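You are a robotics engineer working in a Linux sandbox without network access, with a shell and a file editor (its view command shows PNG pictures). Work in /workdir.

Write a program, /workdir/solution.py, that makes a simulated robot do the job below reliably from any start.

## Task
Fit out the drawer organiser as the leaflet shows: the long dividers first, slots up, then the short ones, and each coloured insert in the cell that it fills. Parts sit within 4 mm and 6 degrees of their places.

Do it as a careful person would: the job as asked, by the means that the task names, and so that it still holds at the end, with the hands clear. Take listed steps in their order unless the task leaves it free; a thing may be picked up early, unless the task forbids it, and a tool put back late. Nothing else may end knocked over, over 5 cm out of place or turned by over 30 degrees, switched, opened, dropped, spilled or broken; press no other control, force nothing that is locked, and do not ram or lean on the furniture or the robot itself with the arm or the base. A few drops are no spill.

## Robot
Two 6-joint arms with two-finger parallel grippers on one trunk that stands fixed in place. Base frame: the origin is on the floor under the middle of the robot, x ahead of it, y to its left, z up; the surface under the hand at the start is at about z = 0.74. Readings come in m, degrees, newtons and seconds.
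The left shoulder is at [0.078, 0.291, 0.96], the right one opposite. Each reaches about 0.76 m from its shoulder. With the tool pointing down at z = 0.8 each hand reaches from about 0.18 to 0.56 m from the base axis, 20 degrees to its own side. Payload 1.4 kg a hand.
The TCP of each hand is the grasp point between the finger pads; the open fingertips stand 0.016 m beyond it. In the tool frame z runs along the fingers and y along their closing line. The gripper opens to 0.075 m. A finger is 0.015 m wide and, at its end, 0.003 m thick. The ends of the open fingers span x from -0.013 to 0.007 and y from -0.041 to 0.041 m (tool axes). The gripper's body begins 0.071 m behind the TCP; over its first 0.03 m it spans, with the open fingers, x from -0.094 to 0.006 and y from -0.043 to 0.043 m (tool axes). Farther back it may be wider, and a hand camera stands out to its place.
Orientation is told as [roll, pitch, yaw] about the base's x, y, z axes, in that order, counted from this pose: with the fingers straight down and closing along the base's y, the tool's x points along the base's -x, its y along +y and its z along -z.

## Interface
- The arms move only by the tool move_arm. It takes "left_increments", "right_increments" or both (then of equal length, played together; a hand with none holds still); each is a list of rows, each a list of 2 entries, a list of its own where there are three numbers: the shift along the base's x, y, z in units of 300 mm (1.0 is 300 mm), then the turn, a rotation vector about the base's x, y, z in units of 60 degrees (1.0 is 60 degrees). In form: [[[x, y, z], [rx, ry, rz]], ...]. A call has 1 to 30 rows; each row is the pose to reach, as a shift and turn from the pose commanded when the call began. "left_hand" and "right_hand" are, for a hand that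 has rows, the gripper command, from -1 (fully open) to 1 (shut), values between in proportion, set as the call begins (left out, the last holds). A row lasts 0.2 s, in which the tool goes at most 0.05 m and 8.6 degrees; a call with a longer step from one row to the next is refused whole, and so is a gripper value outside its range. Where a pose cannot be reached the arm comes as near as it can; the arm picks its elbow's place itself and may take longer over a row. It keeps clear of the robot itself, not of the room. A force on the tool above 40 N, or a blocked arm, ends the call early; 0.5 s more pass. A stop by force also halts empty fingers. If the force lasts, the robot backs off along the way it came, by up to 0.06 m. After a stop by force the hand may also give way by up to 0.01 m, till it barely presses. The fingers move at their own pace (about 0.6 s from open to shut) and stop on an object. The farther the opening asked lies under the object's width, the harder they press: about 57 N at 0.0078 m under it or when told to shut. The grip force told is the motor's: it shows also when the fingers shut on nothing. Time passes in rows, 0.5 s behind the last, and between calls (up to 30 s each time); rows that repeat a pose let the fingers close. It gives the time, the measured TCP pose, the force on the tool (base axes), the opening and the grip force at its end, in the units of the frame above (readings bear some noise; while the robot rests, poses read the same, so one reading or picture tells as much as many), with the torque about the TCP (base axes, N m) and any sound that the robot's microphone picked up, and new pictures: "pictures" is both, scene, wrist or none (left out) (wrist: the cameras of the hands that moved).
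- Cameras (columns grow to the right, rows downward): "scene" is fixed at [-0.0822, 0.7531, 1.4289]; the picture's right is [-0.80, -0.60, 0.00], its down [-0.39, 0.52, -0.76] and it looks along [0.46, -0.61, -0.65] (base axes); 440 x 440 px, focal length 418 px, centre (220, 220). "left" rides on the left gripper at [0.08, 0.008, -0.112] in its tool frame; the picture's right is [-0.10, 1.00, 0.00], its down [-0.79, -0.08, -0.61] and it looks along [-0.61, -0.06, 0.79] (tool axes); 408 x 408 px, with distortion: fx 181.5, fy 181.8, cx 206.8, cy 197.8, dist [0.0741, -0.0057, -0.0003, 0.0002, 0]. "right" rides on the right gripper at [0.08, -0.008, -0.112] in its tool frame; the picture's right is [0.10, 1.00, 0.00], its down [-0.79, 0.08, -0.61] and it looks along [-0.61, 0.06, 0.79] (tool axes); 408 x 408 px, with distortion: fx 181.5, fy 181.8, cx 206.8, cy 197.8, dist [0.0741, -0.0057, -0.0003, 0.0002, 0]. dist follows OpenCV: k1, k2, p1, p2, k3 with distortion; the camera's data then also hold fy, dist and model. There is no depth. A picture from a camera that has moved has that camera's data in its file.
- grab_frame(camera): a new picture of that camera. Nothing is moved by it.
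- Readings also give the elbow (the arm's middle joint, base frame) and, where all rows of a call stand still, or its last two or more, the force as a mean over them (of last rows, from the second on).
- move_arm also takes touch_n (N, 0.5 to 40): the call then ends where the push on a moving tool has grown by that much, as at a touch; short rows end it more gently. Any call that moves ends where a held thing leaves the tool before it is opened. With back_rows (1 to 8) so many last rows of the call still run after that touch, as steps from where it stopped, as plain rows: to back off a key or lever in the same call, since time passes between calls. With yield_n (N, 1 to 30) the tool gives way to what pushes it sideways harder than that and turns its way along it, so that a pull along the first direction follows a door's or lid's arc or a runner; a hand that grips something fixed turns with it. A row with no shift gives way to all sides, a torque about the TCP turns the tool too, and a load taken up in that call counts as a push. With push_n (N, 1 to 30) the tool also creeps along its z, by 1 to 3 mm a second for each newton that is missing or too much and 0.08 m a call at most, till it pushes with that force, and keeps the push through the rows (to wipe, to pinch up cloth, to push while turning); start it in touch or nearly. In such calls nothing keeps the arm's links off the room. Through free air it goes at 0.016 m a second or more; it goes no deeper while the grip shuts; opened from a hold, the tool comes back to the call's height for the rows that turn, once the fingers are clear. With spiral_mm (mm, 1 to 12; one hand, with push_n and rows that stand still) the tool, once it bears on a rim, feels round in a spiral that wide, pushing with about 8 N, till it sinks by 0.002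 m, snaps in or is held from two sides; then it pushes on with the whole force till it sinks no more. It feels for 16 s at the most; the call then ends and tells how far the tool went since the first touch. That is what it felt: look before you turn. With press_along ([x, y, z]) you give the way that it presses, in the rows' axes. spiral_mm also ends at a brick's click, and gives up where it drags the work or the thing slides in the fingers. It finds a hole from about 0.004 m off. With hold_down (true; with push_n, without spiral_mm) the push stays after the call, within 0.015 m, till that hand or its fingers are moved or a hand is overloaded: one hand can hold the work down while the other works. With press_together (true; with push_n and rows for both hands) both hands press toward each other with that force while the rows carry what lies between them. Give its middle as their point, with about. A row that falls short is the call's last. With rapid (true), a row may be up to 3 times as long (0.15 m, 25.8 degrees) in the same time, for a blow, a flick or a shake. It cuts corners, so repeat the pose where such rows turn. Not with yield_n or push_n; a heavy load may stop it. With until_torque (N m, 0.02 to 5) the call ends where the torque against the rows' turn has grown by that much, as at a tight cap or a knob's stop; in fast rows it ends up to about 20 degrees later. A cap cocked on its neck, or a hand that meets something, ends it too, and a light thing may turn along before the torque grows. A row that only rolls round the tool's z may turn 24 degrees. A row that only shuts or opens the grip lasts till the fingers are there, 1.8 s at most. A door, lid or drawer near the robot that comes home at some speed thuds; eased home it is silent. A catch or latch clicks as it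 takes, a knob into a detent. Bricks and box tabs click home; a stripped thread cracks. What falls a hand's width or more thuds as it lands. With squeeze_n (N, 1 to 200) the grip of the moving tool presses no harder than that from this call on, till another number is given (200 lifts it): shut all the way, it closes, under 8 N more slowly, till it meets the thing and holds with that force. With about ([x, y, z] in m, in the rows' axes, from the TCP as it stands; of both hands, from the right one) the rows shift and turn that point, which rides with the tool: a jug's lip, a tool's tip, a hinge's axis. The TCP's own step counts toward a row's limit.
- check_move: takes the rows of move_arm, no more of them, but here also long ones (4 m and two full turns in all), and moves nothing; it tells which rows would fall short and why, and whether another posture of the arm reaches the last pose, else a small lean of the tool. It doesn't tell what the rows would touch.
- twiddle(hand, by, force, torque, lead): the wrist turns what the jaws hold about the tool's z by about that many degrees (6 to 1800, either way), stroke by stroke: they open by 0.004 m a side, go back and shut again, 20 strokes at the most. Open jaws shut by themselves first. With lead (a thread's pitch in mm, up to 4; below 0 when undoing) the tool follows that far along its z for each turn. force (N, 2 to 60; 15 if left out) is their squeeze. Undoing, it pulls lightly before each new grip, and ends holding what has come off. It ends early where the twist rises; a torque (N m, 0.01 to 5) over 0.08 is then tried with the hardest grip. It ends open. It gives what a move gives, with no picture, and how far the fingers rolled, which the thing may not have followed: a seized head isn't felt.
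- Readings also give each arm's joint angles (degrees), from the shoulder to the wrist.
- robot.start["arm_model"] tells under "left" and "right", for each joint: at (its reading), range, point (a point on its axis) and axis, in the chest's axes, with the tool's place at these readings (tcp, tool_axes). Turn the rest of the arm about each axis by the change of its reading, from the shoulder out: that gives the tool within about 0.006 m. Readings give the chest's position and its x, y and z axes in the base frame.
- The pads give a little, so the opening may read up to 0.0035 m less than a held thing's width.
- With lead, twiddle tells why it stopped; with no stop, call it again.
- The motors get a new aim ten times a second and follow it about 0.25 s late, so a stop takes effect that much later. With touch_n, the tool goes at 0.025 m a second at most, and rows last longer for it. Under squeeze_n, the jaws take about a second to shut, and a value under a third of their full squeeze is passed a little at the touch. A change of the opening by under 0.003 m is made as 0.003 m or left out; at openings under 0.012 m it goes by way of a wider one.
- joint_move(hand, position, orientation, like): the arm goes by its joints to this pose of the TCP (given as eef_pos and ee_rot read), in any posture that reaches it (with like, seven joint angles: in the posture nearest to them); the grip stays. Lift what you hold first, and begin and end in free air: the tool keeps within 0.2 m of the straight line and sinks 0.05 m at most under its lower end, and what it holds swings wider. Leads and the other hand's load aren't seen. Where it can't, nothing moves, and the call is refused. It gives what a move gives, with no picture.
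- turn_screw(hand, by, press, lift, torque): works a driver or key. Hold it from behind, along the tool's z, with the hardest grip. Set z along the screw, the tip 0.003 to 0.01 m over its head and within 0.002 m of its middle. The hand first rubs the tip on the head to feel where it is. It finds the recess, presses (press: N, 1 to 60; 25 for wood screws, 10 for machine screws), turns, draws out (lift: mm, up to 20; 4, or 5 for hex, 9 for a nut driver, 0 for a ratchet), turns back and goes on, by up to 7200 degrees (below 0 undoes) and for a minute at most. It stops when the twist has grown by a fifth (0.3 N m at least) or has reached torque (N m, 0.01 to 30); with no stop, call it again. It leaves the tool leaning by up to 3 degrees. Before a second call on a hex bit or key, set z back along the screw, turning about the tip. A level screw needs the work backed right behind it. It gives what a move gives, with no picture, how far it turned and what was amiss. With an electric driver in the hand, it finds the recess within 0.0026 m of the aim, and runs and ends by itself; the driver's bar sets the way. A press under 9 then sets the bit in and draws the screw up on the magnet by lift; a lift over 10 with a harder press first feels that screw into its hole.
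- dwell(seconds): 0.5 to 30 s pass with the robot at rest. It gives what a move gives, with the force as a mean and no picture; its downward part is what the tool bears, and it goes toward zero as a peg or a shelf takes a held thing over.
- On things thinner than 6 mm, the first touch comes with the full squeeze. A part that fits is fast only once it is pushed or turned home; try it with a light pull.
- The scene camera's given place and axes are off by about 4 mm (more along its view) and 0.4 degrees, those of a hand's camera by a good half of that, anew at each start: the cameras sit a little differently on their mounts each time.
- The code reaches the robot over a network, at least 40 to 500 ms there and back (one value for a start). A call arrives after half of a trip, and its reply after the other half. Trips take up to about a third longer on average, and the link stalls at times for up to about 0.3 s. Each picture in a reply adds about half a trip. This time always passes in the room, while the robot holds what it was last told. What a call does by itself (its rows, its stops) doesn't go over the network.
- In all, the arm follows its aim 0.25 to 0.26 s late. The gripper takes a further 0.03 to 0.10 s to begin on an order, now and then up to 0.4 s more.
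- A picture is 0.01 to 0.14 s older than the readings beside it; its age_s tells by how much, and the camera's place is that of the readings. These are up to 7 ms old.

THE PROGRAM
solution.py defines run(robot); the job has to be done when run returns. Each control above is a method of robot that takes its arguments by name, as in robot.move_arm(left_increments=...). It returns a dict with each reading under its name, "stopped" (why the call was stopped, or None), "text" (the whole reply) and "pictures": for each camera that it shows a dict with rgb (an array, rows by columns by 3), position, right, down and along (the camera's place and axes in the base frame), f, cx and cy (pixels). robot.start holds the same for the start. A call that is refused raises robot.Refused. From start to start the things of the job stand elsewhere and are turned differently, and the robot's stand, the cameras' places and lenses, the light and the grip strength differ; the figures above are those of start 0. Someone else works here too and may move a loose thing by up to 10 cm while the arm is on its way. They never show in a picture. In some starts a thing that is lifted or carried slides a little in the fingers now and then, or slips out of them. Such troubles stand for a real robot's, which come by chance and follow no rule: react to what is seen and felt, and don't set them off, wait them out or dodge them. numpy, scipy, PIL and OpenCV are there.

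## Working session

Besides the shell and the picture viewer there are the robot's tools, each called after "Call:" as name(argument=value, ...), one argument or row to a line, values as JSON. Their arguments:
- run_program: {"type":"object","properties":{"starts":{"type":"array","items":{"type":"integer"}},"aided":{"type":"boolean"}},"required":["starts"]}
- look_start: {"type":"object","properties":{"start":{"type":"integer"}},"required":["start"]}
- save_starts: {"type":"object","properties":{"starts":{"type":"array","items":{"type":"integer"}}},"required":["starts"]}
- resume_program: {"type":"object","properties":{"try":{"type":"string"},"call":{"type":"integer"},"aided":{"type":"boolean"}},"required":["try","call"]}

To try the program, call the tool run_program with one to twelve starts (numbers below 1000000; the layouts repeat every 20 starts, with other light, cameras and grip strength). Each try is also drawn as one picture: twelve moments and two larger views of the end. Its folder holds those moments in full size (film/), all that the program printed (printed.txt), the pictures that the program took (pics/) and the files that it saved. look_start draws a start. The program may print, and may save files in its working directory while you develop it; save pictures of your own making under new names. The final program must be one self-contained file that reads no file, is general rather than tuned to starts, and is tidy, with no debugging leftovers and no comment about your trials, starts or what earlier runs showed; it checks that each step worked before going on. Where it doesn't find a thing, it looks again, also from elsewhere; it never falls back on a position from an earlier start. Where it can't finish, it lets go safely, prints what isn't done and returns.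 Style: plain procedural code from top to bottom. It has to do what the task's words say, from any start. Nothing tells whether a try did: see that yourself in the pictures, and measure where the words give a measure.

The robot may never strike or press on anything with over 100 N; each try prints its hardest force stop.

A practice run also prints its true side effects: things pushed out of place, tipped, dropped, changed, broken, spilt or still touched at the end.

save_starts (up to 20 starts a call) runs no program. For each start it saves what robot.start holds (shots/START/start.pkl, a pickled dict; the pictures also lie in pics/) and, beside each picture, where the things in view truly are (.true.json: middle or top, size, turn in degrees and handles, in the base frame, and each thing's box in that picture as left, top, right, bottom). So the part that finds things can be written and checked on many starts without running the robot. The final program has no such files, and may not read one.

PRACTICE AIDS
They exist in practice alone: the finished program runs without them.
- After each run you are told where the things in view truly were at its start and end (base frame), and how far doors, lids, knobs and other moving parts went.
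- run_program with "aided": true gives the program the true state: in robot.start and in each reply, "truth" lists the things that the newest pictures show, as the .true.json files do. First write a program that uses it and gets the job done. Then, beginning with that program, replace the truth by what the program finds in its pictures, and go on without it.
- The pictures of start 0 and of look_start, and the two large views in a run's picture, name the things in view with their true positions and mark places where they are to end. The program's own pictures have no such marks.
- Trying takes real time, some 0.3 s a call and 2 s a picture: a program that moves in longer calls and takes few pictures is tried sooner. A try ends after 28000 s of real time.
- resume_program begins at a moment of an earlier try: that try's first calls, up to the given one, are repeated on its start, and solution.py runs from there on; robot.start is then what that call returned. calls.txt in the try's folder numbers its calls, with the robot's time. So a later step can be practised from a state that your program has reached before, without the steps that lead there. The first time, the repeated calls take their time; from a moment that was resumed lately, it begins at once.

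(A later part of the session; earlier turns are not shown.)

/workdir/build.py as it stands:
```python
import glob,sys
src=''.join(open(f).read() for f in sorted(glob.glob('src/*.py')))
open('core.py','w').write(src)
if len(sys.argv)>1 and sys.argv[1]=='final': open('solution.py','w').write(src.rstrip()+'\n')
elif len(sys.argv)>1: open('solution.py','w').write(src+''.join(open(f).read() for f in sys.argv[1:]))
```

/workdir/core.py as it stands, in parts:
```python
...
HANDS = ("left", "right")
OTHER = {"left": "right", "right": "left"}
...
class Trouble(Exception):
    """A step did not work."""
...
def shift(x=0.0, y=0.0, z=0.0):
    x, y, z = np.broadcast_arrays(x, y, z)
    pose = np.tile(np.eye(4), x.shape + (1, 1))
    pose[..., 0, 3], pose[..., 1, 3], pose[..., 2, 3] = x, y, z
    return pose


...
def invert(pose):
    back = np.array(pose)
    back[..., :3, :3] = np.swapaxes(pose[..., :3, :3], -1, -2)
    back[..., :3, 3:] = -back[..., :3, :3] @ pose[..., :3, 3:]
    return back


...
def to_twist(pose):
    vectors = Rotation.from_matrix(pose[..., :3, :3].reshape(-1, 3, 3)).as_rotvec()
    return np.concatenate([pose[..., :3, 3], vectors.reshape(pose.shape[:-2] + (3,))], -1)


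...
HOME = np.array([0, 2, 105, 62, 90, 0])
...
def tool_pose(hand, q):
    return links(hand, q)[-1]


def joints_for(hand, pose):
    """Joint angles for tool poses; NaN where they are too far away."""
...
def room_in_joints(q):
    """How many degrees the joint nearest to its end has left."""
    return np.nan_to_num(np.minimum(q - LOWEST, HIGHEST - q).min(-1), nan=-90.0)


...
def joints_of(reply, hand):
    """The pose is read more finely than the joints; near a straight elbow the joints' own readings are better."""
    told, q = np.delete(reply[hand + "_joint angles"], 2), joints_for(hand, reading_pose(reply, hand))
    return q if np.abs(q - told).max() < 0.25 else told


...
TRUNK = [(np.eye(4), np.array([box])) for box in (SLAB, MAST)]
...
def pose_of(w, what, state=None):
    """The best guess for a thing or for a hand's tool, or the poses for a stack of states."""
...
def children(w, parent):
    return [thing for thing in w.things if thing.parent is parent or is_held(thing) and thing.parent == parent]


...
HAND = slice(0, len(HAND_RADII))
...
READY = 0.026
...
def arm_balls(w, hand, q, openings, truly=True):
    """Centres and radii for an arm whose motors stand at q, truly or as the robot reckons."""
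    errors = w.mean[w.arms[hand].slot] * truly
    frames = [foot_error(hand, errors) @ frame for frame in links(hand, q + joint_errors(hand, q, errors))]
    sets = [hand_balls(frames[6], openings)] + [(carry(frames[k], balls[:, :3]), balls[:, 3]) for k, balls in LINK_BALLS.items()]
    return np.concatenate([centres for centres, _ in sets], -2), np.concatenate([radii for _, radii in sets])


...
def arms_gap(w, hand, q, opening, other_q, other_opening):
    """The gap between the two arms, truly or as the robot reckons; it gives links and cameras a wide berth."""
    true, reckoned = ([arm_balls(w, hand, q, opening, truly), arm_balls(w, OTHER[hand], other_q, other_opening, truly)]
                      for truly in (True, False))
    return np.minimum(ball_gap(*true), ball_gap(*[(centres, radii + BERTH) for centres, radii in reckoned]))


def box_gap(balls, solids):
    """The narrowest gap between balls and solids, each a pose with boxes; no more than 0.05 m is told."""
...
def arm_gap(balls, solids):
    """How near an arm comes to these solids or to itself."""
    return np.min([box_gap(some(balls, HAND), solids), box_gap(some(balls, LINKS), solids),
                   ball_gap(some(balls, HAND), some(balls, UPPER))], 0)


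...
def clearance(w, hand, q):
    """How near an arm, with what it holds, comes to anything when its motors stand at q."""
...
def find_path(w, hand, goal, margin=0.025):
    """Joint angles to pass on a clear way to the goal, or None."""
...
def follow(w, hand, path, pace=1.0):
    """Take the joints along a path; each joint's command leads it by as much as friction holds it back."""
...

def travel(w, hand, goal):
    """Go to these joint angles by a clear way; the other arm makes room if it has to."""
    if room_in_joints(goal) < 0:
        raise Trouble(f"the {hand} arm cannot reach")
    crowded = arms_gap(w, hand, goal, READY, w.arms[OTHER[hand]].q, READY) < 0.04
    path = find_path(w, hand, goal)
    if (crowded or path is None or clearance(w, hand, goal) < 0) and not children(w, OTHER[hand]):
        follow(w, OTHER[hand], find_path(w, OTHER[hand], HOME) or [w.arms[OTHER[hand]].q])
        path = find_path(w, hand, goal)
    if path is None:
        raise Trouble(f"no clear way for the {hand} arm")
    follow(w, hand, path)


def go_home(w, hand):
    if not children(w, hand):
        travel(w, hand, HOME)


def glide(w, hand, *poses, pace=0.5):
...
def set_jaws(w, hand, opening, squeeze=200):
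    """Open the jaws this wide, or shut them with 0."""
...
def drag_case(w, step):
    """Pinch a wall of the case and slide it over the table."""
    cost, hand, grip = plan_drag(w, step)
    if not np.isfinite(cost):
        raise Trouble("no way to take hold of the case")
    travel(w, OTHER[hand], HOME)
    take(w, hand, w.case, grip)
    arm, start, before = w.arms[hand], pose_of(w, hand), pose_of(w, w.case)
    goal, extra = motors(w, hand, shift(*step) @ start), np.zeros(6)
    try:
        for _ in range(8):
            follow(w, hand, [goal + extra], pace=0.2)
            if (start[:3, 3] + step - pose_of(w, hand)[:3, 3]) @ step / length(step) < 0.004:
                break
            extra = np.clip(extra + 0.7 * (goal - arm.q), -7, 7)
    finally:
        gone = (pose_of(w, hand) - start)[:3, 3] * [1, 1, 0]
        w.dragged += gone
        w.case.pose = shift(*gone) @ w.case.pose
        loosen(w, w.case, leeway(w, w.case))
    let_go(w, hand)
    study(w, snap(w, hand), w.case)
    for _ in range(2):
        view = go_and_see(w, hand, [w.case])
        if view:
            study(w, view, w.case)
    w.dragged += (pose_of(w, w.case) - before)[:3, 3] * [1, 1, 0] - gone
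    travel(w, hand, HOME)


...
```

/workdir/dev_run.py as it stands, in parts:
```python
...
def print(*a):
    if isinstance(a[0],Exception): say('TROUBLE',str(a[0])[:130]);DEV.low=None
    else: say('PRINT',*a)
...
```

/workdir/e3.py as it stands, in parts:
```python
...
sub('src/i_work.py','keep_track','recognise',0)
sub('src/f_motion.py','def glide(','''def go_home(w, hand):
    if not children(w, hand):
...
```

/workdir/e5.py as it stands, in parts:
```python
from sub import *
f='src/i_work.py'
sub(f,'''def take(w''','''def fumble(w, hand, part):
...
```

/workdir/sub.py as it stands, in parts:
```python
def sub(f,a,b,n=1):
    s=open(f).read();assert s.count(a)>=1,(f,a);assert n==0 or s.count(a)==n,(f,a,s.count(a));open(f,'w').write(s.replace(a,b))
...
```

```bash
cd /workdir && cat > dev_x.py <<'EOF'


def run(robot):
    np.set_printoptions(precision=1, suppress=True, linewidth=200)
    s = robot.start
    print({k: s[k] for k in s if k.endswith(('joint angles', 'opening', 'eef_pos'))})
    hand = 'left'
    q = joints_of(s, hand)
    w = SimpleNamespace(mean=np.zeros(54), arms={h: SimpleNamespace(slot=slice(0, 27)) for h in HANDS})
    balls = arm_balls(w, hand, q, s['left_opening'], truly=False)
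    each = [box_gap((balls[0][i:i + 1], balls[1][i:i + 1]), TRUNK) for i in range(len(balls[1]))]
    print('gaps', [(i, round(float(g) * 1e3, 1)) for i, g in enumerate(each) if g < 0.03 and i != HAND.stop])
    def ask(name, aims):
        before, poses = tool_pose(hand, q), tool_pose(hand, aims)
        shifts = (poses[:, :3, 3] - before[:3, 3]) / 0.3
        turns = np.degrees(to_twist(poses @ invert(before))[:, 3:]) / 60
        gap = arm_gap(arm_balls(w, hand, aims, s['left_opening'], truly=False), TRUNK)
        print(name, gap[:4] * 1e3, robot.check_move(left_increments=np.stack([shifts, turns], 1).tolist())['text'][:330].replace('\n', ' '))
    ask('still', np.array([q, q]))
    ask('home', np.linspace(q, HOME, 20)[1:])
    P = tool_pose(hand, q)
    for name, d in (('+x', (1, 0, 0)), ('+z', (0, 0, 1)), ('-x', (-1, 0, 0)), ('-z', (0, 0, -1))):
        ask(name, joints_for(hand, shift(*np.outer(d, [0.003, 0.01, 0.03])) @ P))
EOF
python3 build.py dev_x.py
```

```text
(no output)
```

Call:
resume_program(
  try="034_start113",
  call=310,
  aided=true,
)

```text
start 113: the program ran to its end; ended at 460 s after 6 calls; force stops 0; side effects: do bin red is still touched; picture: runs/035_start113/film.png
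truly, at the start (base frame, m): bamboo case middle [0.478, -0.021, 0.769], turned -87.0 degrees; long divider middle [0.419, 0.41, 0.774], turned -2.0 degrees; long divider middle [0.418, 0.362, 0.774], turned 178.0 degrees; short divider middle [0.416, 0.314, 0.774], turned -2.0 degrees; short divider middle [0.415, 0.266, 0.774], turned -2.0 degrees; short divider middle [0.413, 0.218, 0.774], turned 178.0 degrees; red insert middle [0.296, -0.269, 0.781], turned 19.0 degrees; yellow insert middle [0.477, -0.391, 0.783], turned -58.0 degrees; green insert middle [0.342, -0.448, 0.783], turned 100.0 degrees; blue insert middle [0.453, -0.255, 0.783], turned 100.0 degrees; bin board middle [0.428, -0.351, 0.744], turned -94.0 degrees; divider board middle [0.416, 0.314, 0.752], turned -92.0 degrees
truly, at the end (base frame, m): bamboo case middle [0.478, -0.021, 0.769], turned -87.0 degrees; long divider middle [0.422, -0.024, 0.773], turned -87.0 degrees; long divider middle [0.497, -0.02, 0.773], turned -87.0 degrees; short divider middle [0.473, 0.079, 0.773], turned 3.0 degrees; short divider middle [0.477, 0.008, 0.773], turned 3.0 degrees; short divider middle [0.482, -0.077, 0.773], turned 3.0 degrees; red insert middle [0.293, -0.27, 0.781], turned 18.0 degrees; yellow insert middle [0.477, -0.391, 0.783], turned -58.0 degrees; green insert middle [0.342, -0.448, 0.783], turned 100.0 degrees; blue insert middle [0.453, -0.255, 0.783], turned 100.0 degrees; bin board middle [0.428, -0.351, 0.744], turned -94.0 degrees
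{'left_eef_pos': [0.2983, -0.2709, 0.8249], 'left_opening': 0.0021, 'left_joint angles': [70.2, 61.8, 0.0, 53.3, 25.4, 98.8, -6.5], 'right_eef_pos': [0.3442, -0.3004, 0.966], 'right_opening': 0.0161, 'right_joint angles': [0.0, 1.8, 0.0, 105.1, 61.8, 90.1, 0.0]}
gaps []
still [40.5 40.5] every row is in reach
home [44.8 48.9 50.  50. ] left hand would fall short: row 1, 2, 3, 4 (row 1: the arm would meet the other arm; short by 0.007 m and 1.0 degrees; another posture of the arm reaches the last pose)
+x [40.  38.9 35. ] left hand would fall short: row 3 (row 3: the arm would meet the other arm; short by 0.006 m and 0.0 degrees; no clear posture reaches the last pose from here; it does with the tool turned by [-8.0, -12.0, 4.0] degrees about the base axes)
+z [40.8 41.3 42.6] every row is in reach
-x [40.9 40.  20. ] every row is in reach
-z [40.2 39.5 37.2] every row is in reach
```

```bash
cd /workdir && cp -r src src_ctx8 && cat sub.py && python3 - <<'EOF'
from sub import sub
f='src/f_motion.py'
sub(f,'''def travel(w, hand, goal):
    """Go to these joint angles by a clear way; the other arm makes room if it has to."""
    if room_in_joints(goal) < 0:
        raise Trouble(f"the {hand} arm cannot reach")
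    crowded = arms_gap(w, hand, goal, READY, w.arms[OTHER[hand]].q, READY) < 0.04
    path = find_path(w, hand, goal)
    if (crowded or path is None or clearance(w, hand, goal) < 0) and not children(w, OTHER[hand]):
        follow(w, OTHER[hand], find_path(w, OTHER[hand], HOME) or [w.arms[OTHER[hand]].q])
        path = find_path(w, hand, goal)
''','''def parking(w, hand, keep_off):
    """The home posture, swung outward as far as it takes to stay well off these postures of the other arm."""
    postures = HOME - np.outer((0, 20, 40), np.eye(6)[0])
    gaps = [arms_gap(w, hand, posture, READY, keep_off, READY).min() for posture in postures]
    return postures[np.argmax(np.minimum(gaps, 0.08))]


def make_room(w, hand, keep_off):
    """An empty hand gets out of the way of these postures of the other arm."""
    path = None if children(w, hand) else find_path(w, hand, parking(w, hand, keep_off))
    if path:
        follow(w, hand, path)


def travel(w, hand, goal):
    """Go to these joint angles by a clear way; the other arm makes room if it has to."""
    if room_in_joints(goal) < 0:
        raise Trouble(f"the {hand} arm cannot reach")
    crowded = arms_gap(w, hand, goal, READY, w.arms[OTHER[hand]].q, READY) < 0.04
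    path = find_path(w, hand, goal)
    if crowded or path is None or clearance(w, hand, goal) < 0:
        make_room(w, OTHER[hand], np.array([w.arms[hand].q, goal]))
        path = find_path(w, hand, goal)
''')
sub(f,'''    if not children(w, hand):
        travel(w, hand, HOME)
''','''    if not children(w, hand):
        travel(w, hand, parking(w, hand, w.arms[OTHER[hand]].q))
''')
sub(f,'''        raise Trouble(f"the {hand} arm cannot reach")
    follow(w, hand, path, pace)
''','''        raise Trouble(f"the {hand} arm cannot reach")
    if arms_gap(w, hand, path, READY, w.arms[OTHER[hand]].q, READY).min() < 0.01:
        make_room(w, OTHER[hand], path)
    follow(w, hand, path, pace)
''')
f='src/i_work.py'
sub(f,'''            travel(w, hand, HOME)
            set_jaws(w, hand, READY)
''','''            go_home(w, hand)
            set_jaws(w, hand, READY)
''')
sub(f,'''    w.dragged += (pose_of(w, w.case) - before)[:3, 3] * [1, 1, 0] - gone
    travel(w, hand, HOME)
''','''    w.dragged += (pose_of(w, w.case) - before)[:3, 3] * [1, 1, 0] - gone
    go_home(w, hand)
''')
EOF
python3 build.py dev_common.py dev_run.py; cat dev_run.py; cat summ.py; python3 - <<'EOF'
from core import *
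np.set_printoptions(precision=3,suppress=True,linewidth=200)
w=SimpleNamespace(mean=np.zeros(54),arms={h:SimpleNamespace(slot=slice(0,27)) for h in HANDS})
q=np.array([70.2,61.8,53.3,25.4,98.8,-6.5]);P=tool_pose('left',q)
path=joints_for('left',shift(z=np.linspace(0,.078,7))@P)
for s in (0,20,40):
    p=HOME-np.eye(6)[0]*s
    b=arm_balls(w,'right',p,READY)
    print(s,tool_pose('right',p)[:3,3],arms_gap(w,'right',p,READY,path,READY),'extent y',(b[0][:,1]-b[1]).min(),'trunk',arm_gap(b,TRUNK))
print(parking(w,'right',path),parking(w,'right',q),parking(w,'right',HOME*1.0))
EOF
```

```text
def sub(f,a,b,n=1):
    s=open(f).read();assert s.count(a)>=1,(f,a);assert n==0 or s.count(a)==n,(f,a,s.count(a));open(f,'w').write(s.replace(a,b))
def cut(f,a,b,new):
    "replace from marker a up to (not including) marker b"
    s=open(f).read();i=s.index(a);j=s.index(b,i+1) if b else len(s);open(f,'w').write(s[:i]+new+s[j:])
def gdesc(g):
    x=-g[:3,0];return '%d,%d,%d/%s%d'%(g[0,3]*1e3,g[1,3]*1e3,g[2,3]*1e3,'%d:'%np.degrees(np.arctan2(x[1],x[0])),-np.degrees(np.arcsin(x[2])))
wrap('take',before=lambda w,h,p,g:say('TAKE',h,nm(p),gdesc(g)),after=lambda r,w,h,p,g:say('  shut',w.arms[h].opening))
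wrap('hand_over',before=lambda w,p,pl,g:say('HANDOVER',nm(p),pl[:3,3],'hd %.0f lean %.0f'%(heading(pl),lean(pl))))
wrap('drag_case',before=lambda w,p:say('DRAG',p),after=lambda r,w,p:say('DRAGGED',-w.dragged[0],w.dragged))
wrap('lower',before=lambda w,p,g:say('LOWER',nm(p),p.parent,gdesc(invert(within(w,p,p.parent))),g[:2,3]*1e3) or setattr(DEV,'low',(p,g)),after=lambda r,w,p,g:say('LOWERED',fmt(to_twist(invert(g)@within(w,p,w.case)))) or setattr(DEV,'low',None))
def _feet(w,tag):
    if getattr(DEV,'low',None) and is_held(DEV.low[0]):
        p,g=DEV.low;h=p.parent;F=corners(p)[:4];m=(carry(invert(g)@within(w,p,w.case),F)-F)*1e3
        say('  feet',tag,'%.1f %.1f %.1f | %.1f %.1f %.1f'%(*m[0],*m[2]),*(('F',DEV.reply[h+'_ft_force'],'lead',(w.arms[h].aim-w.arms[h].q).round(1)) if tag=='move' else ()))
wrap('glide',after=lambda r,w,*a,**k:_feet(w,'move'))
wrap('study',after=lambda r,w,v,p,**k:_feet(w,'seen '+v.hand[0]))
def print(*a):
    if isinstance(a[0],Exception): say('TROUBLE',str(a[0])[:130]);DEV.low=None
    else: say('PRINT',*a)
NAMES={'long':'long divider','short':'short divider',**{c:c+' insert' for c in INSERTS}}
def _found(r,w,p):
    P=pose_of(w,p);t=min(DEV.truth.get(NAMES[p.name],[]),key=lambda x:length(P[:3,3]-x['centre']),default=None)
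    say('FOUND',nm(p),P[:3,3].round(3)*1e3,'hd %.0f lean %.0f'%(heading(P),lean(P)),'off %.0f'%(1e3*length(P[:3,3]-t['centre'])),t['yaw'],t['tilt'])
wrap('hunt',before=lambda w,p:say('HUNT',nm(p),p.last[:3,3]*1e3),after=_found)
wrap('set_down',before=lambda w,p,*a:say('SETDOWN',nm(p)))
_run=run
MOST_STEPS=32
def run(robot):
    try:
        _run(robot);w=DEV.w;say('FINAL')
        for h in HANDS:
            go_and_see(w,h,[w.case],nearest=.2);travel(w,h,HOME)
    except Exception: say(traceback.format_exc(limit=-5))
    report(DEV.w);pickle.dump(freeze(DEV.w),open('world.pkl','wb'))
import sys,glob,re
# python3 summ.py RUN [starts] : one line per start
for d in sorted(glob.glob(f'runs/{sys.argv[1]}_start*'),key=lambda d:int(d.split('start')[1])):
    if sys.argv[2:] and d.split('start')[1] not in sys.argv[2:]: continue
    out=[];cur=None;ns=0;dragging=False;last=None
    for l in open(d+'/log.txt'):
        m=re.match(r' *(\d+) +(.*)',l)
        if not m:
            if 'Error' in l or 'Refused' in l or 'Trouble' in l: out.append('!!'+l.strip()[:90])
            continue
        n,t=m.groups();a=t.split()
        if not a: continue
        if a[0]=='LOWER': cur=[a[1][0]+a[1][-1]+a[2][0].upper(),0,0,n];up=True
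        elif a[0]=='feet' and cur and a[1]=='move':
            z=(float(a[4])+float(a[8]))/2
            if z>74 and not up: up=True
            if z<67 and up: up=False;cur[1]+=1
            if z<50.5 and last is not None and last>=50.5: cur[2]+=1
            last=z
        elif a[0]=='LOWERED': out.append('%s%s'%(cur[0],'' if cur[1]<=1 else '(%d/%d@%s)'%tuple(cur[1:])));cur=None
        elif a[0]=='HANDOVER': out.append('>')
        elif a[0]=='DRAGGED': out.append('drag%.0f'%(float(a[1])*1e3));dragging=False
        elif a[0]=='TROUBLE':
            s='[%s%s]'%('%s %d/%d '%tuple(cur[:3]) if cur else '',re.sub('the |arm |part |hand ','',t[8:].split('{')[0])[:70].strip());cur=None
            if not out or out[-1].split('@')[0]!=s: out.append(s+'@'+n)
        elif a[0]=='MOVED' and dragging: pass
        elif a[0]=='DRAG': dragging=True
        elif a[0] in('MOVED','FOUND','SETDOWN'): out.append('{%s}@%s'%(re.sub(' +',' ',t)[:90],n))
        elif a[0] in('RESULT','PRINT'): out.append(t)
        elif a[0]=='NOT': ns+=1
        elif a[0]=='real': out.append('| %s calls, %ss, ns%d'%(n,a[2],ns))
    print(d.split('/')[1],' '.join(out))
0 [ 0.344 -0.3    0.965] [-0.012 -0.021 -0.029 -0.034 -0.037 -0.036 -0.032] extent y -0.355 trunk 0.05
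20 [ 0.327 -0.397  0.965] [0.036 0.031 0.027 0.024 0.023 0.023 0.025] extent y -0.4651190411408266 trunk 0.05
40 [ 0.277 -0.482  0.965] [0.073 0.071 0.07  0.07  0.07  0.072 0.073] extent y -0.5664355902653295 trunk 0.05
[-40.   2. 105.  62.  90.   0.] [-40.   2. 105.  62.  90.   0.] [  0.   2. 105.  62.  90.   0.]
```

Call:
run_program(
  starts=[133,153,147,134,150,148,141,145,149,142,144,139],
  aided=true,
)

```text
start 133: the program ran to its end; ended at 704 s after 447 calls; force stops 0; side effects: none; picture: runs/036_start133/film.png
truly, at the start (base frame, m): bamboo case middle [0.478, -0.021, 0.769], turned -87.0 degrees; long divider middle [0.419, 0.41, 0.774], turned -2.0 degrees; long divider middle [0.418, 0.362, 0.774], turned 178.0 degrees; short divider middle [0.416, 0.314, 0.774], turned -2.0 degrees; short divider middle [0.415, 0.266, 0.774], turned -2.0 degrees; short divider middle [0.414, 0.218, 0.774], turned 178.0 degrees; red insert middle [0.296, -0.269, 0.781], turned 18.0 degrees; yellow insert middle [0.477, -0.391, 0.783], turned -58.0 degrees; green insert middle [0.342, -0.448, 0.783], turned 100.0 degrees; blue insert middle [0.453, -0.255, 0.783], turned 100.0 degrees; bin board middle [0.428, -0.351, 0.744], turned -94.0 degrees; divider board middle [0.416, 0.314, 0.752], turned -92.0 degrees; leaflet middle [0.725, -0.036, 0.873], turned -89.0 degrees
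truly, at the end (base frame, m): bamboo case middle [0.478, -0.021, 0.769], turned -87.0 degrees; long divider middle [0.422, -0.024, 0.773], turned -87.0 degrees; long divider middle [0.497, -0.02, 0.773], turned -87.0 degrees; short divider middle [0.473, 0.078, 0.773], turned 3.0 degrees; short divider middle [0.476, 0.007, 0.773], turned 3.0 degrees; short divider middle [0.481, -0.077, 0.773], turned 3.0 degrees; red insert middle [0.536, 0.112, 0.782], turned 93.0 degrees; yellow insert middle [0.46, -0.035, 0.782], turned 93.0 degrees; green insert middle [0.4, -0.132, 0.782], turned -88.0 degrees; blue insert middle [0.391, 0.04, 0.782], turned -87.0 degrees; divider board middle [0.416, 0.314, 0.752], turned -92.0 degrees; bin board middle [0.428, -0.351, 0.744], turned -94.0 degrees

start 153: the program ran to its end; ended at 671 s after 449 calls; force stops 0; side effects: none; picture: runs/036_start153/film.png
truly, at the start (base frame, m): bamboo case middle [0.478, -0.021, 0.769], turned -87.0 degrees; long divider middle [0.419, 0.41, 0.774], turned -2.0 degrees; long divider middle [0.418, 0.362, 0.774], turned 178.0 degrees; short divider middle [0.416, 0.314, 0.774], turned -2.0 degrees; short divider middle [0.415, 0.266, 0.774], turned -2.0 degrees; short divider middle [0.414, 0.218, 0.774], turned 178.0 degrees; red insert middle [0.296, -0.269, 0.781], turned 18.0 degrees; yellow insert middle [0.477, -0.391, 0.783], turned -58.0 degrees; green insert middle [0.342, -0.448, 0.783], turned 100.0 degrees; blue insert middle [0.453, -0.255, 0.783], turned 100.0 degrees; divider board middle [0.416, 0.314, 0.752], turned -92.0 degrees; bin board middle [0.428, -0.351, 0.744], turned -94.0 degrees; leaflet middle [0.725, -0.036, 0.873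], turned -89.0 degrees
truly, at the end (base frame, m): bamboo case middle [0.478, -0.021, 0.769], turned -87.0 degrees; long divider middle [0.422, -0.024, 0.773], turned -87.0 degrees; long divider middle [0.497, -0.02, 0.773], turned -87.0 degrees; short divider middle [0.477, 0.007, 0.773], turned 3.0 degrees; short divider middle [0.473, 0.078, 0.773], turned 3.0 degrees; short divider middle [0.481, -0.078, 0.773], turned 3.0 degrees; red insert middle [0.538, 0.112, 0.782], turned 93.0 degrees; yellow insert middle [0.46, -0.036, 0.782], turned 93.0 degrees; green insert middle [0.401, -0.132, 0.782], turned -87.0 degrees; blue insert middle [0.39, 0.038, 0.782], turned -86.0 degrees; divider board middle [0.416, 0.314, 0.752], turned -92.0 degrees; bin board middle [0.428, -0.351, 0.744], turned -94.0 degrees

start 147: the program ran to its end; ended at 723 s after 443 calls; force stops 0; side effects: none; picture: runs/036_start147/film.png
truly, at the start (base frame, m): bamboo case middle [0.461, -0.054, 0.769], turned -172.0 degrees; long divider middle [0.485, 0.386, 0.774], turned -4.0 degrees; long divider middle [0.481, 0.338, 0.774], turned 176.0 degrees; short divider middle [0.478, 0.29, 0.774], turned -4.0 degrees; short divider middle [0.474, 0.242, 0.774], turned -4.0 degrees; short divider middle [0.471, 0.194, 0.774], turned 176.0 degrees; red insert middle [0.454, -0.261, 0.783], turned -166.0 degrees; yellow insert middle [0.57, -0.309, 0.783], turned 24.0 degrees; green insert middle [0.333, -0.36, 0.782], turned 43.0 degrees; blue insert middle [0.428, -0.424, 0.783], turned -152.0 degrees; divider board middle [0.478, 0.29, 0.752], turned -94.0 degrees; bin board middle [0.473, -0.361, 0.744], turned -105.0 degrees
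truly, at the end (base frame, m): bamboo case middle [0.461, -0.055, 0.769], turned -172.0 degrees; long divider middle [0.464, -0.073, 0.773], turned -172.0 degrees; long divider middle [0.453, 0.001, 0.773], turned -172.0 degrees; short divider middle [0.49, -0.05, 0.773], turned -82.0 degrees; short divider middle [0.56, -0.041, 0.773], turned -82.0 degrees; short divider middle [0.405, -0.063, 0.773], turned -82.0 degrees; red insert middle [0.596, -0.101, 0.782], turned -172.0 degrees; yellow insert middle [0.445, -0.038, 0.782], turned 8.0 degrees; green insert middle [0.344, 0.016, 0.782], turned 8.0 degrees; blue insert middle [0.513, 0.038, 0.782], turned -172.0 degrees; divider board middle [0.478, 0.29, 0.752], turned -94.0 degrees; bin board middle [0.473, -0.361, 0.744], turned -105.0 degrees

start 134: the program ran to its end; ended at 698 s after 402 calls; force stops 0; side effects: none; picture: runs/036_start134/film.png
truly, at the start (base frame, m): bamboo case middle [0.534, 0.069, 0.769], turned -92.0 degrees; long divider middle [0.482, 0.508, 0.774], turned 0.0 degrees; long divider middle [0.481, 0.46, 0.774], turned 180.0 degrees; short divider middle [0.481, 0.412, 0.774], turned 0.0 degrees; short divider middle [0.481, 0.364, 0.774], turned 0.0 degrees; short divider middle [0.481, 0.316, 0.774], turned 180.0 degrees; red insert middle [0.401, -0.168, 0.783], turned 22.0 degrees; yellow insert middle [0.578, -0.376, 0.782], turned -119.0 degrees; green insert middle [0.651, -0.162, 0.781], turned -162.0 degrees; blue insert middle [0.494, -0.158, 0.783], turned 174.0 degrees; divider board middle [0.481, 0.412, 0.752], turned -90.0 degrees; bin board middle [0.503, -0.242, 0.744], turned -96.0 degrees
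truly, at the end (base frame, m): bamboo case middle [0.534, 0.066, 0.769], turned -91.0 degrees; long divider middle [0.554, 0.065, 0.773], turned -91.0 degrees; long divider middle [0.478, 0.067, 0.773], turned -91.0 degrees; short divider middle [0.535, 0.095, 0.773], turned -1.0 degrees; short divider middle [0.537, 0.166, 0.773], turned -1.0 degrees; short divider middle [0.533, 0.01, 0.773], turned -1.0 degrees; red insert middle [0.602, 0.194, 0.782], turned 89.0 degrees; yellow insert middle [0.514, 0.052, 0.782], turned -91.0 degrees; green insert middle [0.448, -0.039, 0.782], turned -91.0 degrees; blue insert middle [0.45, 0.134, 0.782], turned -91.0 degrees; bin board middle [0.503, -0.242, 0.744], turned -96.0 degrees; divider board middle [0.481, 0.413, 0.752], turned -90.0 degrees

start 150: the program ran to its end; ended at 1139 s after 665 calls; force stops 0; side effects: none; picture: runs/036_start150/film.png
truly, at the start (base frame, m): bamboo case middle [0.556, -0.174, 0.769], turned -4.0 degrees; long divider middle [0.567, 0.313, 0.774], turned -8.0 degrees; long divider middle [0.561, 0.265, 0.774], turned 172.0 degrees; short divider middle [0.554, 0.218, 0.774], turned -8.0 degrees; short divider middle [0.548, 0.17, 0.774], turned -8.0 degrees; short divider middle [0.542, 0.122, 0.774], turned 172.0 degrees; red insert middle [0.534, -0.368, 0.783], turned -98.0 degrees; yellow insert middle [0.671, -0.522, 0.783], turned 144.0 degrees; green insert middle [0.557, -0.542, 0.783], turned -49.0 degrees; blue insert middle [0.672, -0.379, 0.783], turned -25.0 degrees; divider board middle [0.554, 0.218, 0.752], turned -98.0 degrees; bin board middle [0.581, -0.445, 0.744], turned -89.0 degrees
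truly, at the end (base frame, m): bamboo case middle [0.558, -0.107, 0.769], turned -4.0 degrees; long divider middle [0.559, -0.088, 0.773], turned -4.0 degrees; long divider middle [0.553, -0.163, 0.773], turned -4.0 degrees; short divider middle [0.458, -0.099, 0.773], turned 86.0 degrees; short divider middle [0.613, -0.111, 0.773], turned 86.0 degrees; short divider middle [0.529, -0.105, 0.773], turned 86.0 degrees; red insert middle [0.433, -0.033, 0.782], turned -4.0 degrees; yellow insert middle [0.569, -0.127, 0.782], turned 176.0 degrees; green insert middle [0.656, -0.2, 0.782], turned -4.0 degrees; blue insert middle [0.486, -0.187, 0.782], turned -4.0 degrees; divider board middle [0.554, 0.217, 0.752], turned -98.0 degrees; bin board middle [0.581, -0.445, 0.744], turned -89.0 degrees

start 148: the program ran to its end; ended at 668 s after 405 calls; force stops 0; side effects: none; picture: runs/036_start148/film.png
truly, at the start (base frame, m): bamboo case middle [0.524, -0.088, 0.769], turned -94.0 degrees; long divider middle [0.441, 0.322, 0.774], turned 2.0 degrees; long divider middle [0.442, 0.274, 0.774], turned -178.0 degrees; short divider middle [0.444, 0.226, 0.774], turned 2.0 degrees; short divider middle [0.445, 0.178, 0.774], turned 2.0 degrees; short divider middle [0.446, 0.13, 0.774], turned -178.0 degrees; red insert middle [0.393, -0.373, 0.783], turned -85.0 degrees; yellow insert middle [0.498, -0.499, 0.783], turned -180.0 degrees; green insert middle [0.343, -0.483, 0.783], turned -106.0 degrees; blue insert middle [0.476, -0.317, 0.783], turned 5.0 degrees; divider board middle [0.444, 0.226, 0.752], turned -88.0 degrees; bin board middle [0.458, -0.428, 0.744], turned -85.0 degrees
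truly, at the end (base frame, m): bamboo case middle [0.524, -0.088, 0.769], turned -94.0 degrees; long divider middle [0.469, -0.084, 0.773], turned -94.0 degrees; long divider middle [0.543, -0.089, 0.773], turned -94.0 degrees; short divider middle [0.531, 0.012, 0.773], turned -4.0 degrees; short divider middle [0.526, -0.059, 0.773], turned -4.0 degrees; short divider middle [0.52, -0.144, 0.773], turned -4.0 degrees; red insert middle [0.6, 0.035, 0.782], turned -95.0 degrees; yellow insert middle [0.505, -0.101, 0.782], turned -94.0 degrees; green insert middle [0.433, -0.187, 0.782], turned 86.0 degrees; blue insert middle [0.443, -0.019, 0.782], turned 85.0 degrees; divider board middle [0.444, 0.226, 0.752], turned -88.0 degrees; bin board middle [0.458, -0.428, 0.744], turned -85.0 degrees

start 141: the program ran to its end; ended at 866 s after 479 calls; force stops 0; side effects: none; picture: runs/036_start141/film.png
truly, at the start (base frame, m): bamboo case middle [0.466, -0.138, 0.769], turned -94.0 degrees; long divider middle [0.428, 0.293, 0.774], turned -5.0 degrees; long divider middle [0.423, 0.245, 0.774], turned 175.0 degrees; short divider middle [0.419, 0.198, 0.774], turned -5.0 degrees; short divider middle [0.415, 0.15, 0.774], turned -5.0 degrees; short divider middle [0.411, 0.102, 0.774], turned 175.0 degrees; red insert middle [0.376, -0.394, 0.783], turned 109.0 degrees; yellow insert middle [0.553, -0.573, 0.783], turned 104.0 degrees; green insert middle [0.417, -0.522, 0.783], turned -68.0 degrees; blue insert middle [0.488, -0.384, 0.783], turned -75.0 degrees; divider board middle [0.419, 0.198, 0.752], turned -95.0 degrees; bin board middle [0.444, -0.481, 0.744], turned -81.0 degrees; leaflet middle [0.721, -0.145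, 0.873], turned -93.0 degrees
truly, at the end (base frame, m): bamboo case middle [0.465, -0.138, 0.769], turned -94.0 degrees; long divider middle [0.41, -0.134, 0.773], turned -94.0 degrees; long divider middle [0.485, -0.14, 0.773], turned -94.0 degrees; short divider middle [0.473, -0.039, 0.773], turned -4.0 degrees; short divider middle [0.468, -0.11, 0.773], turned -4.0 degrees; short divider middle [0.462, -0.194, 0.773], turned -4.0 degrees; red insert middle [0.541, -0.015, 0.782], turned 87.0 degrees; yellow insert middle [0.446, -0.15, 0.782], turned -94.0 degrees; green insert middle [0.373, -0.239, 0.782], turned 85.0 degrees; blue insert middle [0.386, -0.069, 0.782], turned 85.0 degrees; divider board middle [0.419, 0.198, 0.752], turned -95.0 degrees; bin board middle [0.444, -0.481, 0.744], turned -81.0 degrees; leaflet middle [0.721, -0.145, 0.873], turned -93.0 degrees

start 145: the program ran to its end; ended at 999 s after 596 calls; force stops 0; side effects: none; picture: runs/036_start145/film.png
truly, at the start (base frame, m): bamboo case middle [0.428, -0.035, 0.769], turned 85.0 degrees; long divider middle [0.412, 0.406, 0.774], turned 7.0 degrees; long divider middle [0.417, 0.358, 0.774], turned -173.0 degrees; short divider middle [0.423, 0.311, 0.774], turned 7.0 degrees; short divider middle [0.428, 0.263, 0.774], turned 7.0 degrees; short divider middle [0.434, 0.215, 0.774], turned -173.0 degrees; red insert middle [0.476, -0.287, 0.783], turned 143.0 degrees; yellow insert middle [0.557, -0.427, 0.782], turned 135.0 degrees; green insert middle [0.291, -0.399, 0.782], turned 13.0 degrees; blue insert middle [0.454, -0.485, 0.781], turned 78.0 degrees; bin board middle [0.425, -0.354, 0.744], turned -93.0 degrees; divider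 board middle [0.423, 0.311, 0.752], turned -83.0 degrees
truly, at the end (base frame, m): bamboo case middle [0.42, -0.041, 0.769], turned 84.0 degrees; long divider middle [0.476, -0.047, 0.773], turned 84.0 degrees; long divider middle [0.402, -0.039, 0.773], turned 84.0 degrees; short divider middle [0.417, -0.07, 0.773], turned 174.0 degrees; short divider middle [0.426, 0.015, 0.773], turned 174.0 degrees; short divider middle [0.409, -0.141, 0.773], turned 174.0 degrees; red insert middle [0.341, -0.162, 0.782], turned 83.0 degrees; yellow insert middle [0.439, -0.031, 0.782], turned -96.0 degrees; green insert middle [0.515, 0.056, 0.782], turned 84.0 degrees; blue insert middle [0.496, -0.115, 0.782], turned 84.0 degrees; divider board middle [0.423, 0.31, 0.752], turned -83.0 degrees; bin board middle [0.425, -0.354, 0.744], turned -93.0 degrees; leaflet middle [0.725, -0.101, 0.873], turned -98.0 degrees

start 149: the program ran to its end; ended at 672 s after 472 calls; force stops 0; side effects: none; picture: runs/036_start149/film.png
truly, at the start (base frame, m): bamboo case middle [0.395, 0.009, 0.769], turned 11.0 degrees; long divider middle [0.438, 0.432, 0.774], turned -17.0 degrees; long divider middle [0.424, 0.386, 0.774], turned 163.0 degrees; short divider middle [0.41, 0.34, 0.774], turned -17.0 degrees; short divider middle [0.396, 0.294, 0.774], turned -17.0 degrees; short divider middle [0.382, 0.248, 0.774], turned 163.0 degrees; red insert middle [0.432, -0.238, 0.783], turned -104.0 degrees; yellow insert middle [0.462, -0.379, 0.783], turned 96.0 degrees; green insert middle [0.298, -0.406, 0.781], turned 173.0 degrees; blue insert middle [0.353, -0.326, 0.783], turned 178.0 degrees; divider board middle [0.41, 0.34, 0.752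], turned -107.0 degrees; bin board middle [0.444, -0.342, 0.744], turned -97.0 degrees
truly, at the end (base frame, m): bamboo case middle [0.395, 0.009, 0.769], turned 11.0 degrees; long divider middle [0.392, 0.027, 0.773], turned 11.0 degrees; long divider middle [0.406, -0.046, 0.773], turned 11.0 degrees; short divider middle [0.45, 0.02, 0.773], turned 101.0 degrees; short divider middle [0.367, 0.003, 0.773], turned 101.0 degrees; short divider middle [0.298, -0.01, 0.773], turned 101.0 degrees; red insert middle [0.256, 0.047, 0.782], turned 11.0 degrees; yellow insert middle [0.413, -0.006, 0.782], turned -168.0 degrees; green insert middle [0.517, -0.052, 0.782], turned 12.0 degrees; blue insert middle [0.349, -0.086, 0.782], turned -169.0 degrees; divider board middle [0.41, 0.34, 0.752], turned -107.0 degrees; bin board middle [0.444, -0.342, 0.744], turned -97.0 degrees

start 142: the program ran to its end; ended at 1163 s after 572 calls; force stops 0; side effects: none; picture: runs/036_start142/film.png
truly, at the start (base frame, m): bamboo case middle [0.572, -0.169, 0.769], turned 0.0 degrees; long divider middle [0.536, 0.314, 0.774], turned 3.0 degrees; long divider middle [0.539, 0.267, 0.774], turned -177.0 degrees; short divider middle [0.541, 0.219, 0.774], turned 3.0 degrees; short divider middle [0.544, 0.171, 0.774], turned 3.0 degrees; short divider middle [0.546, 0.123, 0.774], turned -177.0 degrees; red insert middle [0.545, -0.407, 0.783], turned 73.0 degrees; yellow insert middle [0.687, -0.519, 0.783], turned 128.0 degrees; green insert middle [0.451, -0.551, 0.783], turned -21.0 degrees; blue insert middle [0.675, -0.422, 0.783], turned 12.0 degrees; divider board middle [0.541, 0.219, 0.752], turned -87.0 degrees; bin board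 middle [0.575, -0.498, 0.744], turned -94.0 degrees
truly, at the end (base frame, m): bamboo case middle [0.572, -0.161, 0.769], turned -2.0 degrees; long divider middle [0.572, -0.142, 0.773], turned -2.0 degrees; long divider middle [0.569, -0.217, 0.773], turned -2.0 degrees; short divider middle [0.627, -0.163, 0.773], turned 88.0 degrees; short divider middle [0.472, -0.158, 0.773], turned 88.0 degrees; short divider middle [0.542, -0.161, 0.773], turned 88.0 degrees; red insert middle [0.445, -0.09, 0.782], turned 178.0 degrees; yellow insert middle [0.583, -0.179, 0.782], turned 178.0 degrees; green insert middle [0.674, -0.248, 0.782], turned -2.0 degrees; blue insert middle [0.503, -0.244, 0.782], turned -2.0 degrees; divider board middle [0.541, 0.219, 0.752], turned -87.0 degrees; bin board middle [0.575, -0.498, 0.744], turned -94.0 degrees

start 144: the program ran to its end; ended at 684 s after 419 calls; force stops 0; side effects: none; picture: runs/036_start144/film.png
truly, at the start (base frame, m): bamboo case middle [0.402, 0.073, 0.769], turned -5.0 degrees; long divider middle [0.402, 0.493, 0.774], turned 0.0 degrees; long divider middle [0.402, 0.445, 0.774], turned -180.0 degrees; short divider middle [0.402, 0.397, 0.774], turned 0.0 degrees; short divider middle [0.402, 0.349, 0.774], turned 0.0 degrees; short divider middle [0.402, 0.301, 0.774], turned -180.0 degrees; red insert middle [0.42, -0.36, 0.783], turned 1.0 degrees; yellow insert middle [0.506, -0.316, 0.783], turned 111.0 degrees; green insert middle [0.342, -0.372, 0.783], turned 104.0 degrees; blue insert middle [0.472, -0.157, 0.783], turned 159.0 degrees; divider board middle [0.402, 0.397, 0.752], turned -90.0 degrees; bin board middle [0.402, -0.267, 0.744], turned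 -83.0 degrees
truly, at the end (base frame, m): bamboo case middle [0.402, 0.073, 0.769], turned -5.0 degrees; long divider middle [0.404, 0.092, 0.773], turned -5.0 degrees; long divider middle [0.397, 0.017, 0.773], turned -5.0 degrees; short divider middle [0.458, 0.068, 0.773], turned 85.0 degrees; short divider middle [0.373, 0.075, 0.773], turned 85.0 degrees; short divider middle [0.302, 0.081, 0.773], turned 85.0 degrees; red insert middle [0.28, 0.15, 0.782], turned 175.0 degrees; yellow insert middle [0.413, 0.053, 0.782], turned 175.0 degrees; green insert middle [0.502, -0.02, 0.782], turned 175.0 degrees; blue insert middle [0.329, -0.007, 0.782], turned 175.0 degrees; bin board middle [0.402, -0.267, 0.744], turned -83.0 degrees; divider board middle [0.402, 0.397, 0.752], turned -90.0 degrees

start 139: the program ran to its end; ended at 825 s after 519 calls; force stops 0; side effects: none; picture: runs/036_start139/film.png
truly, at the start (base frame, m): bamboo case middle [0.498, -0.037, 0.769], turned 81.0 degrees; long divider middle [0.451, 0.401, 0.774], turned 6.0 degrees; long divider middle [0.456, 0.353, 0.774], turned -174.0 degrees; short divider middle [0.461, 0.306, 0.774], turned 6.0 degrees; short divider middle [0.466, 0.258, 0.774], turned 6.0 degrees; short divider middle [0.471, 0.21, 0.774], turned -174.0 degrees; red insert middle [0.454, -0.288, 0.783], turned 172.0 degrees; yellow insert middle [0.565, -0.428, 0.783], turned -160.0 degrees; green insert middle [0.402, -0.489, 0.782], turned -44.0 degrees; blue insert middle [0.549, -0.313, 0.783], turned -117.0 degrees; bin board middle [0.455, -0.368, 0.744], turned -94.0 degrees; divider board middle [0.461, 0.306, 0.752], turned -84.0 degrees
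truly, at the end (base frame, m): bamboo case middle [0.5, -0.044, 0.769], turned 80.0 degrees; long divider middle [0.555, -0.054, 0.773], turned 80.0 degrees; long divider middle [0.482, -0.041, 0.773], turned 80.0 degrees; short divider middle [0.495, -0.073, 0.773], turned 170.0 degrees; short divider middle [0.483, -0.143, 0.773], turned 170.0 degrees; short divider middle [0.51, 0.011, 0.773], turned 170.0 degrees; red insert middle [0.413, -0.161, 0.782], turned -100.0 degrees; yellow insert middle [0.52, -0.035, 0.782], turned -100.0 degrees; green insert middle [0.602, 0.045, 0.782], turned 79.0 degrees; blue insert middle [0.573, -0.121, 0.782], turned -100.0 degrees; divider board middle [0.461, 0.306, 0.752], turned -84.0 degrees; bin board middle [0.455, -0.368, 0.744], turned -94.0 degrees
```

```bash
cd /workdir && python3 summ.py 036 && cp -r src src_run036
```

```text
036_start133 l0L > l1R s2L s3L > s4R rdL beR(2/2@320) ywR gnR RESULT OK | 447 calls, 803s, ns2
036_start134 l1L l0L s3L s2L > s4R rdL beR ywR gnR RESULT OK | 402 calls, 783s, ns0
036_start139 drag96 l0L(3/3@64) l1L(2/2@131) > s3R > s2R s4L rdR {MOVED blue insert [0.549, -0.313, 0.783] -117.0 [0.492, -0.344, 0.783] -117.0}@358 [blue has moved]@359 ywR [green has moved]@405 beR gnR drag-2 RESULT OK | 519 calls, 921s, ns0
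036_start141 l0L > l1R s2L s3L > s4L rdR beR(2/2@325) ywR {MOVED green insert [0.417, -0.522, 0.783] -68.0 [0.491, -0.482, 0.783] -67.0}@415 [green has moved]@417 gnR RESULT OK | 479 calls, 947s, ns2
036_start142 drag55 > l1R(2/2@85) l0L drag83 > s3R s4L > s2R(2/2@310) rdR beR(2/1@399) {SETDOWN yellow}@448 ywR gnR(2/1@501) drag2 RESULT OK | 572 calls, 1098s, ns4
036_start144 > > l1L l0L s4L s3L s2L rdR beR ywR(2/1@336) gnR RESULT OK | 419 calls, 770s, ns0
036_start145 drag74 > l0R l1L {SETDOWN short4}@164 s4L(2/1@183) > > s2L(2/2@268) > > s3L rdR beR ywR gnR drag7 RESULT OK | 596 calls, 1028s, ns4
036_start147 l1L > l0R s3L s2L(2/1@180) > s4R rdR beR ywR gnR RESULT OK | 443 calls, 808s, ns2
036_start148 l0L > l1R s2L s3L > s4L rdR beR ywR gnR RESULT OK | 405 calls, 783s, ns1
036_start149 l1L l0L s4L > > s3L > > s2L rdR beR ywR gnR RESULT OK | 472 calls, 777s, ns1
036_start150 {MOVED bamboo case [0.556, -0.174, 0.769] -4.0 [0.558, -0.148, 0.77] -4.0}@31 {MOVED bamboo case [0.558, -0.148, 0.77] -4.0 [0.56, -0.115, 0.769] -4.0}@32 {MOVED bamboo case [0.56, -0.115, 0.769] -4.0 [0.56, -0.106, 0.769] -4.0}@33 drag30 > l1R l0L(3/1@145) > [s2R 1/1 right was stopped: out of reach]@242 drag69 > > s2R s4L(2/2@359) > s3R(2/1@458) rdR beR ywR gnR drag3 RESULT OK | 665 calls, 1169s, ns0
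036_start153 l0L > l1R s3L s2L > s4R {MOVED red insert [0.296, -0.269, 0.781] 18.0 [0.243, -0.305, 0.774] 8.0}@256 [red has moved]@257 beR(2/1@278) ywR gnR rdL RESULT OK | 449 calls, 749s, ns3
```

```bash
cd /workdir && awk '$1>=222 && $1<=246' runs/036_start150/log.txt | grep -v learn | cut -c1-260; echo; awk '$1>=152 && $1<=183' runs/036_start145/log.txt | grep -v 'learn\|snap' | cut -c1-200; grep -h "would fall short" runs/03[0-26]*/log.txt | sed -E 's/.*\(row [0-9]+: ([^;]*);.*/\1/' | sort | uniq -c
```

```text
222 LOWER short2 right 75,0,8/0:0 [-100.    0.]
227 snap 77 left t=407 cam [ 12.4   9.4 101.3]
227   feet seen l 1.5 3.1 69.9 | 1.3 -0.7 81.1
227     votes short2 99.3 84
229   feet move 1.0 0.5 71.7 | 1.0 0.0 74.0 F [-7.9, -8.5, 0.3] lead [ 0.3  1.2 -1.2  1.   0.8 -0.3]
231   feet move 0.2 1.2 59.8 | 0.2 1.1 59.6 F [-5.2, -6.6, 0.6] lead [ 0.2  0.5  0.2 -0.3  0.8 -0.3]
232 snap 78 right t=414 cam [44.2 -9.3 95.1]
233 snap 79 left t=414 cam [ 12.4   9.5 101.3]
233   feet seen r -0.2 0.8 60.2 | -0.2 1.6 60.0
233   feet seen l -0.5 0.9 60.4 | -0.5 1.5 60.3
235   feet move 0.6 -0.0 57.2 | 0.6 0.0 56.6 F [6.5, 5.4, 0.8] lead [ 0.1 -0.8  0.1 -0.1  0.4  0.4]
236   feet move 0.6 1.3 52.3 | 0.6 0.5 52.6 F [-1.2, -1.0, 0.0] lead [-0.2 -0.7  0.1 -0.1 -0.2 -0.5]
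237 snap 80 right t=419 cam [44.1 -9.3 94.4]
238 snap 81 left t=419 cam [ 12.4   9.5 101.2]
238   feet seen r 0.3 1.8 52.6 | 0.3 1.5 52.6
238   feet seen l 0.2 1.7 52.8 | 0.2 1.5 52.9
239   feet move 0.9 0.3 39.1 | 0.9 -0.3 40.0 F [0.5, 2.3, 1.2] lead [-0.1  0.4  0.7 -0.2 -0.2 -0.3]
240 snap 82 right t=422 cam [44.2 -9.3 93.1]
241 snap 83 left t=422 cam [ 12.4   9.5 101.2]
241   feet seen r -0.1 0.6 39.7 | -0.1 -0.1 40.2
241   feet seen l -0.1 0.6 39.9 | -0.1 -0.1 40.3
242   TEXT None right hand would fall short: row 7, 8, 9 (row 7: the arm would meet the other arm; short by 0.005 m and 0.0 degrees; no clear posture reaches the last pose from here; it does with the tool turned by [0.0, -15.0, 1.0] degrees about the base axes
242 TROUBLE the right arm was stopped: out of reach

152 LOWERED [-0.0 -0.0 0.0 | 0.00 0.00 0.00]
152 TAKE left short4 -15,0,9/180:-24
159   shut 0.005
163     locate rack False
163     NOT SEEN rack
163     votes short4 35.6 -173
164 SETDOWN short4
171 TAKE left short4 -15,0,9/180:-24
178   shut 0.005
182     votes short4 58.7 179
183 LOWER short4 left -26,0,7/-179:-20 [-100.    0.]
      1 the arm would meet the other arm
```

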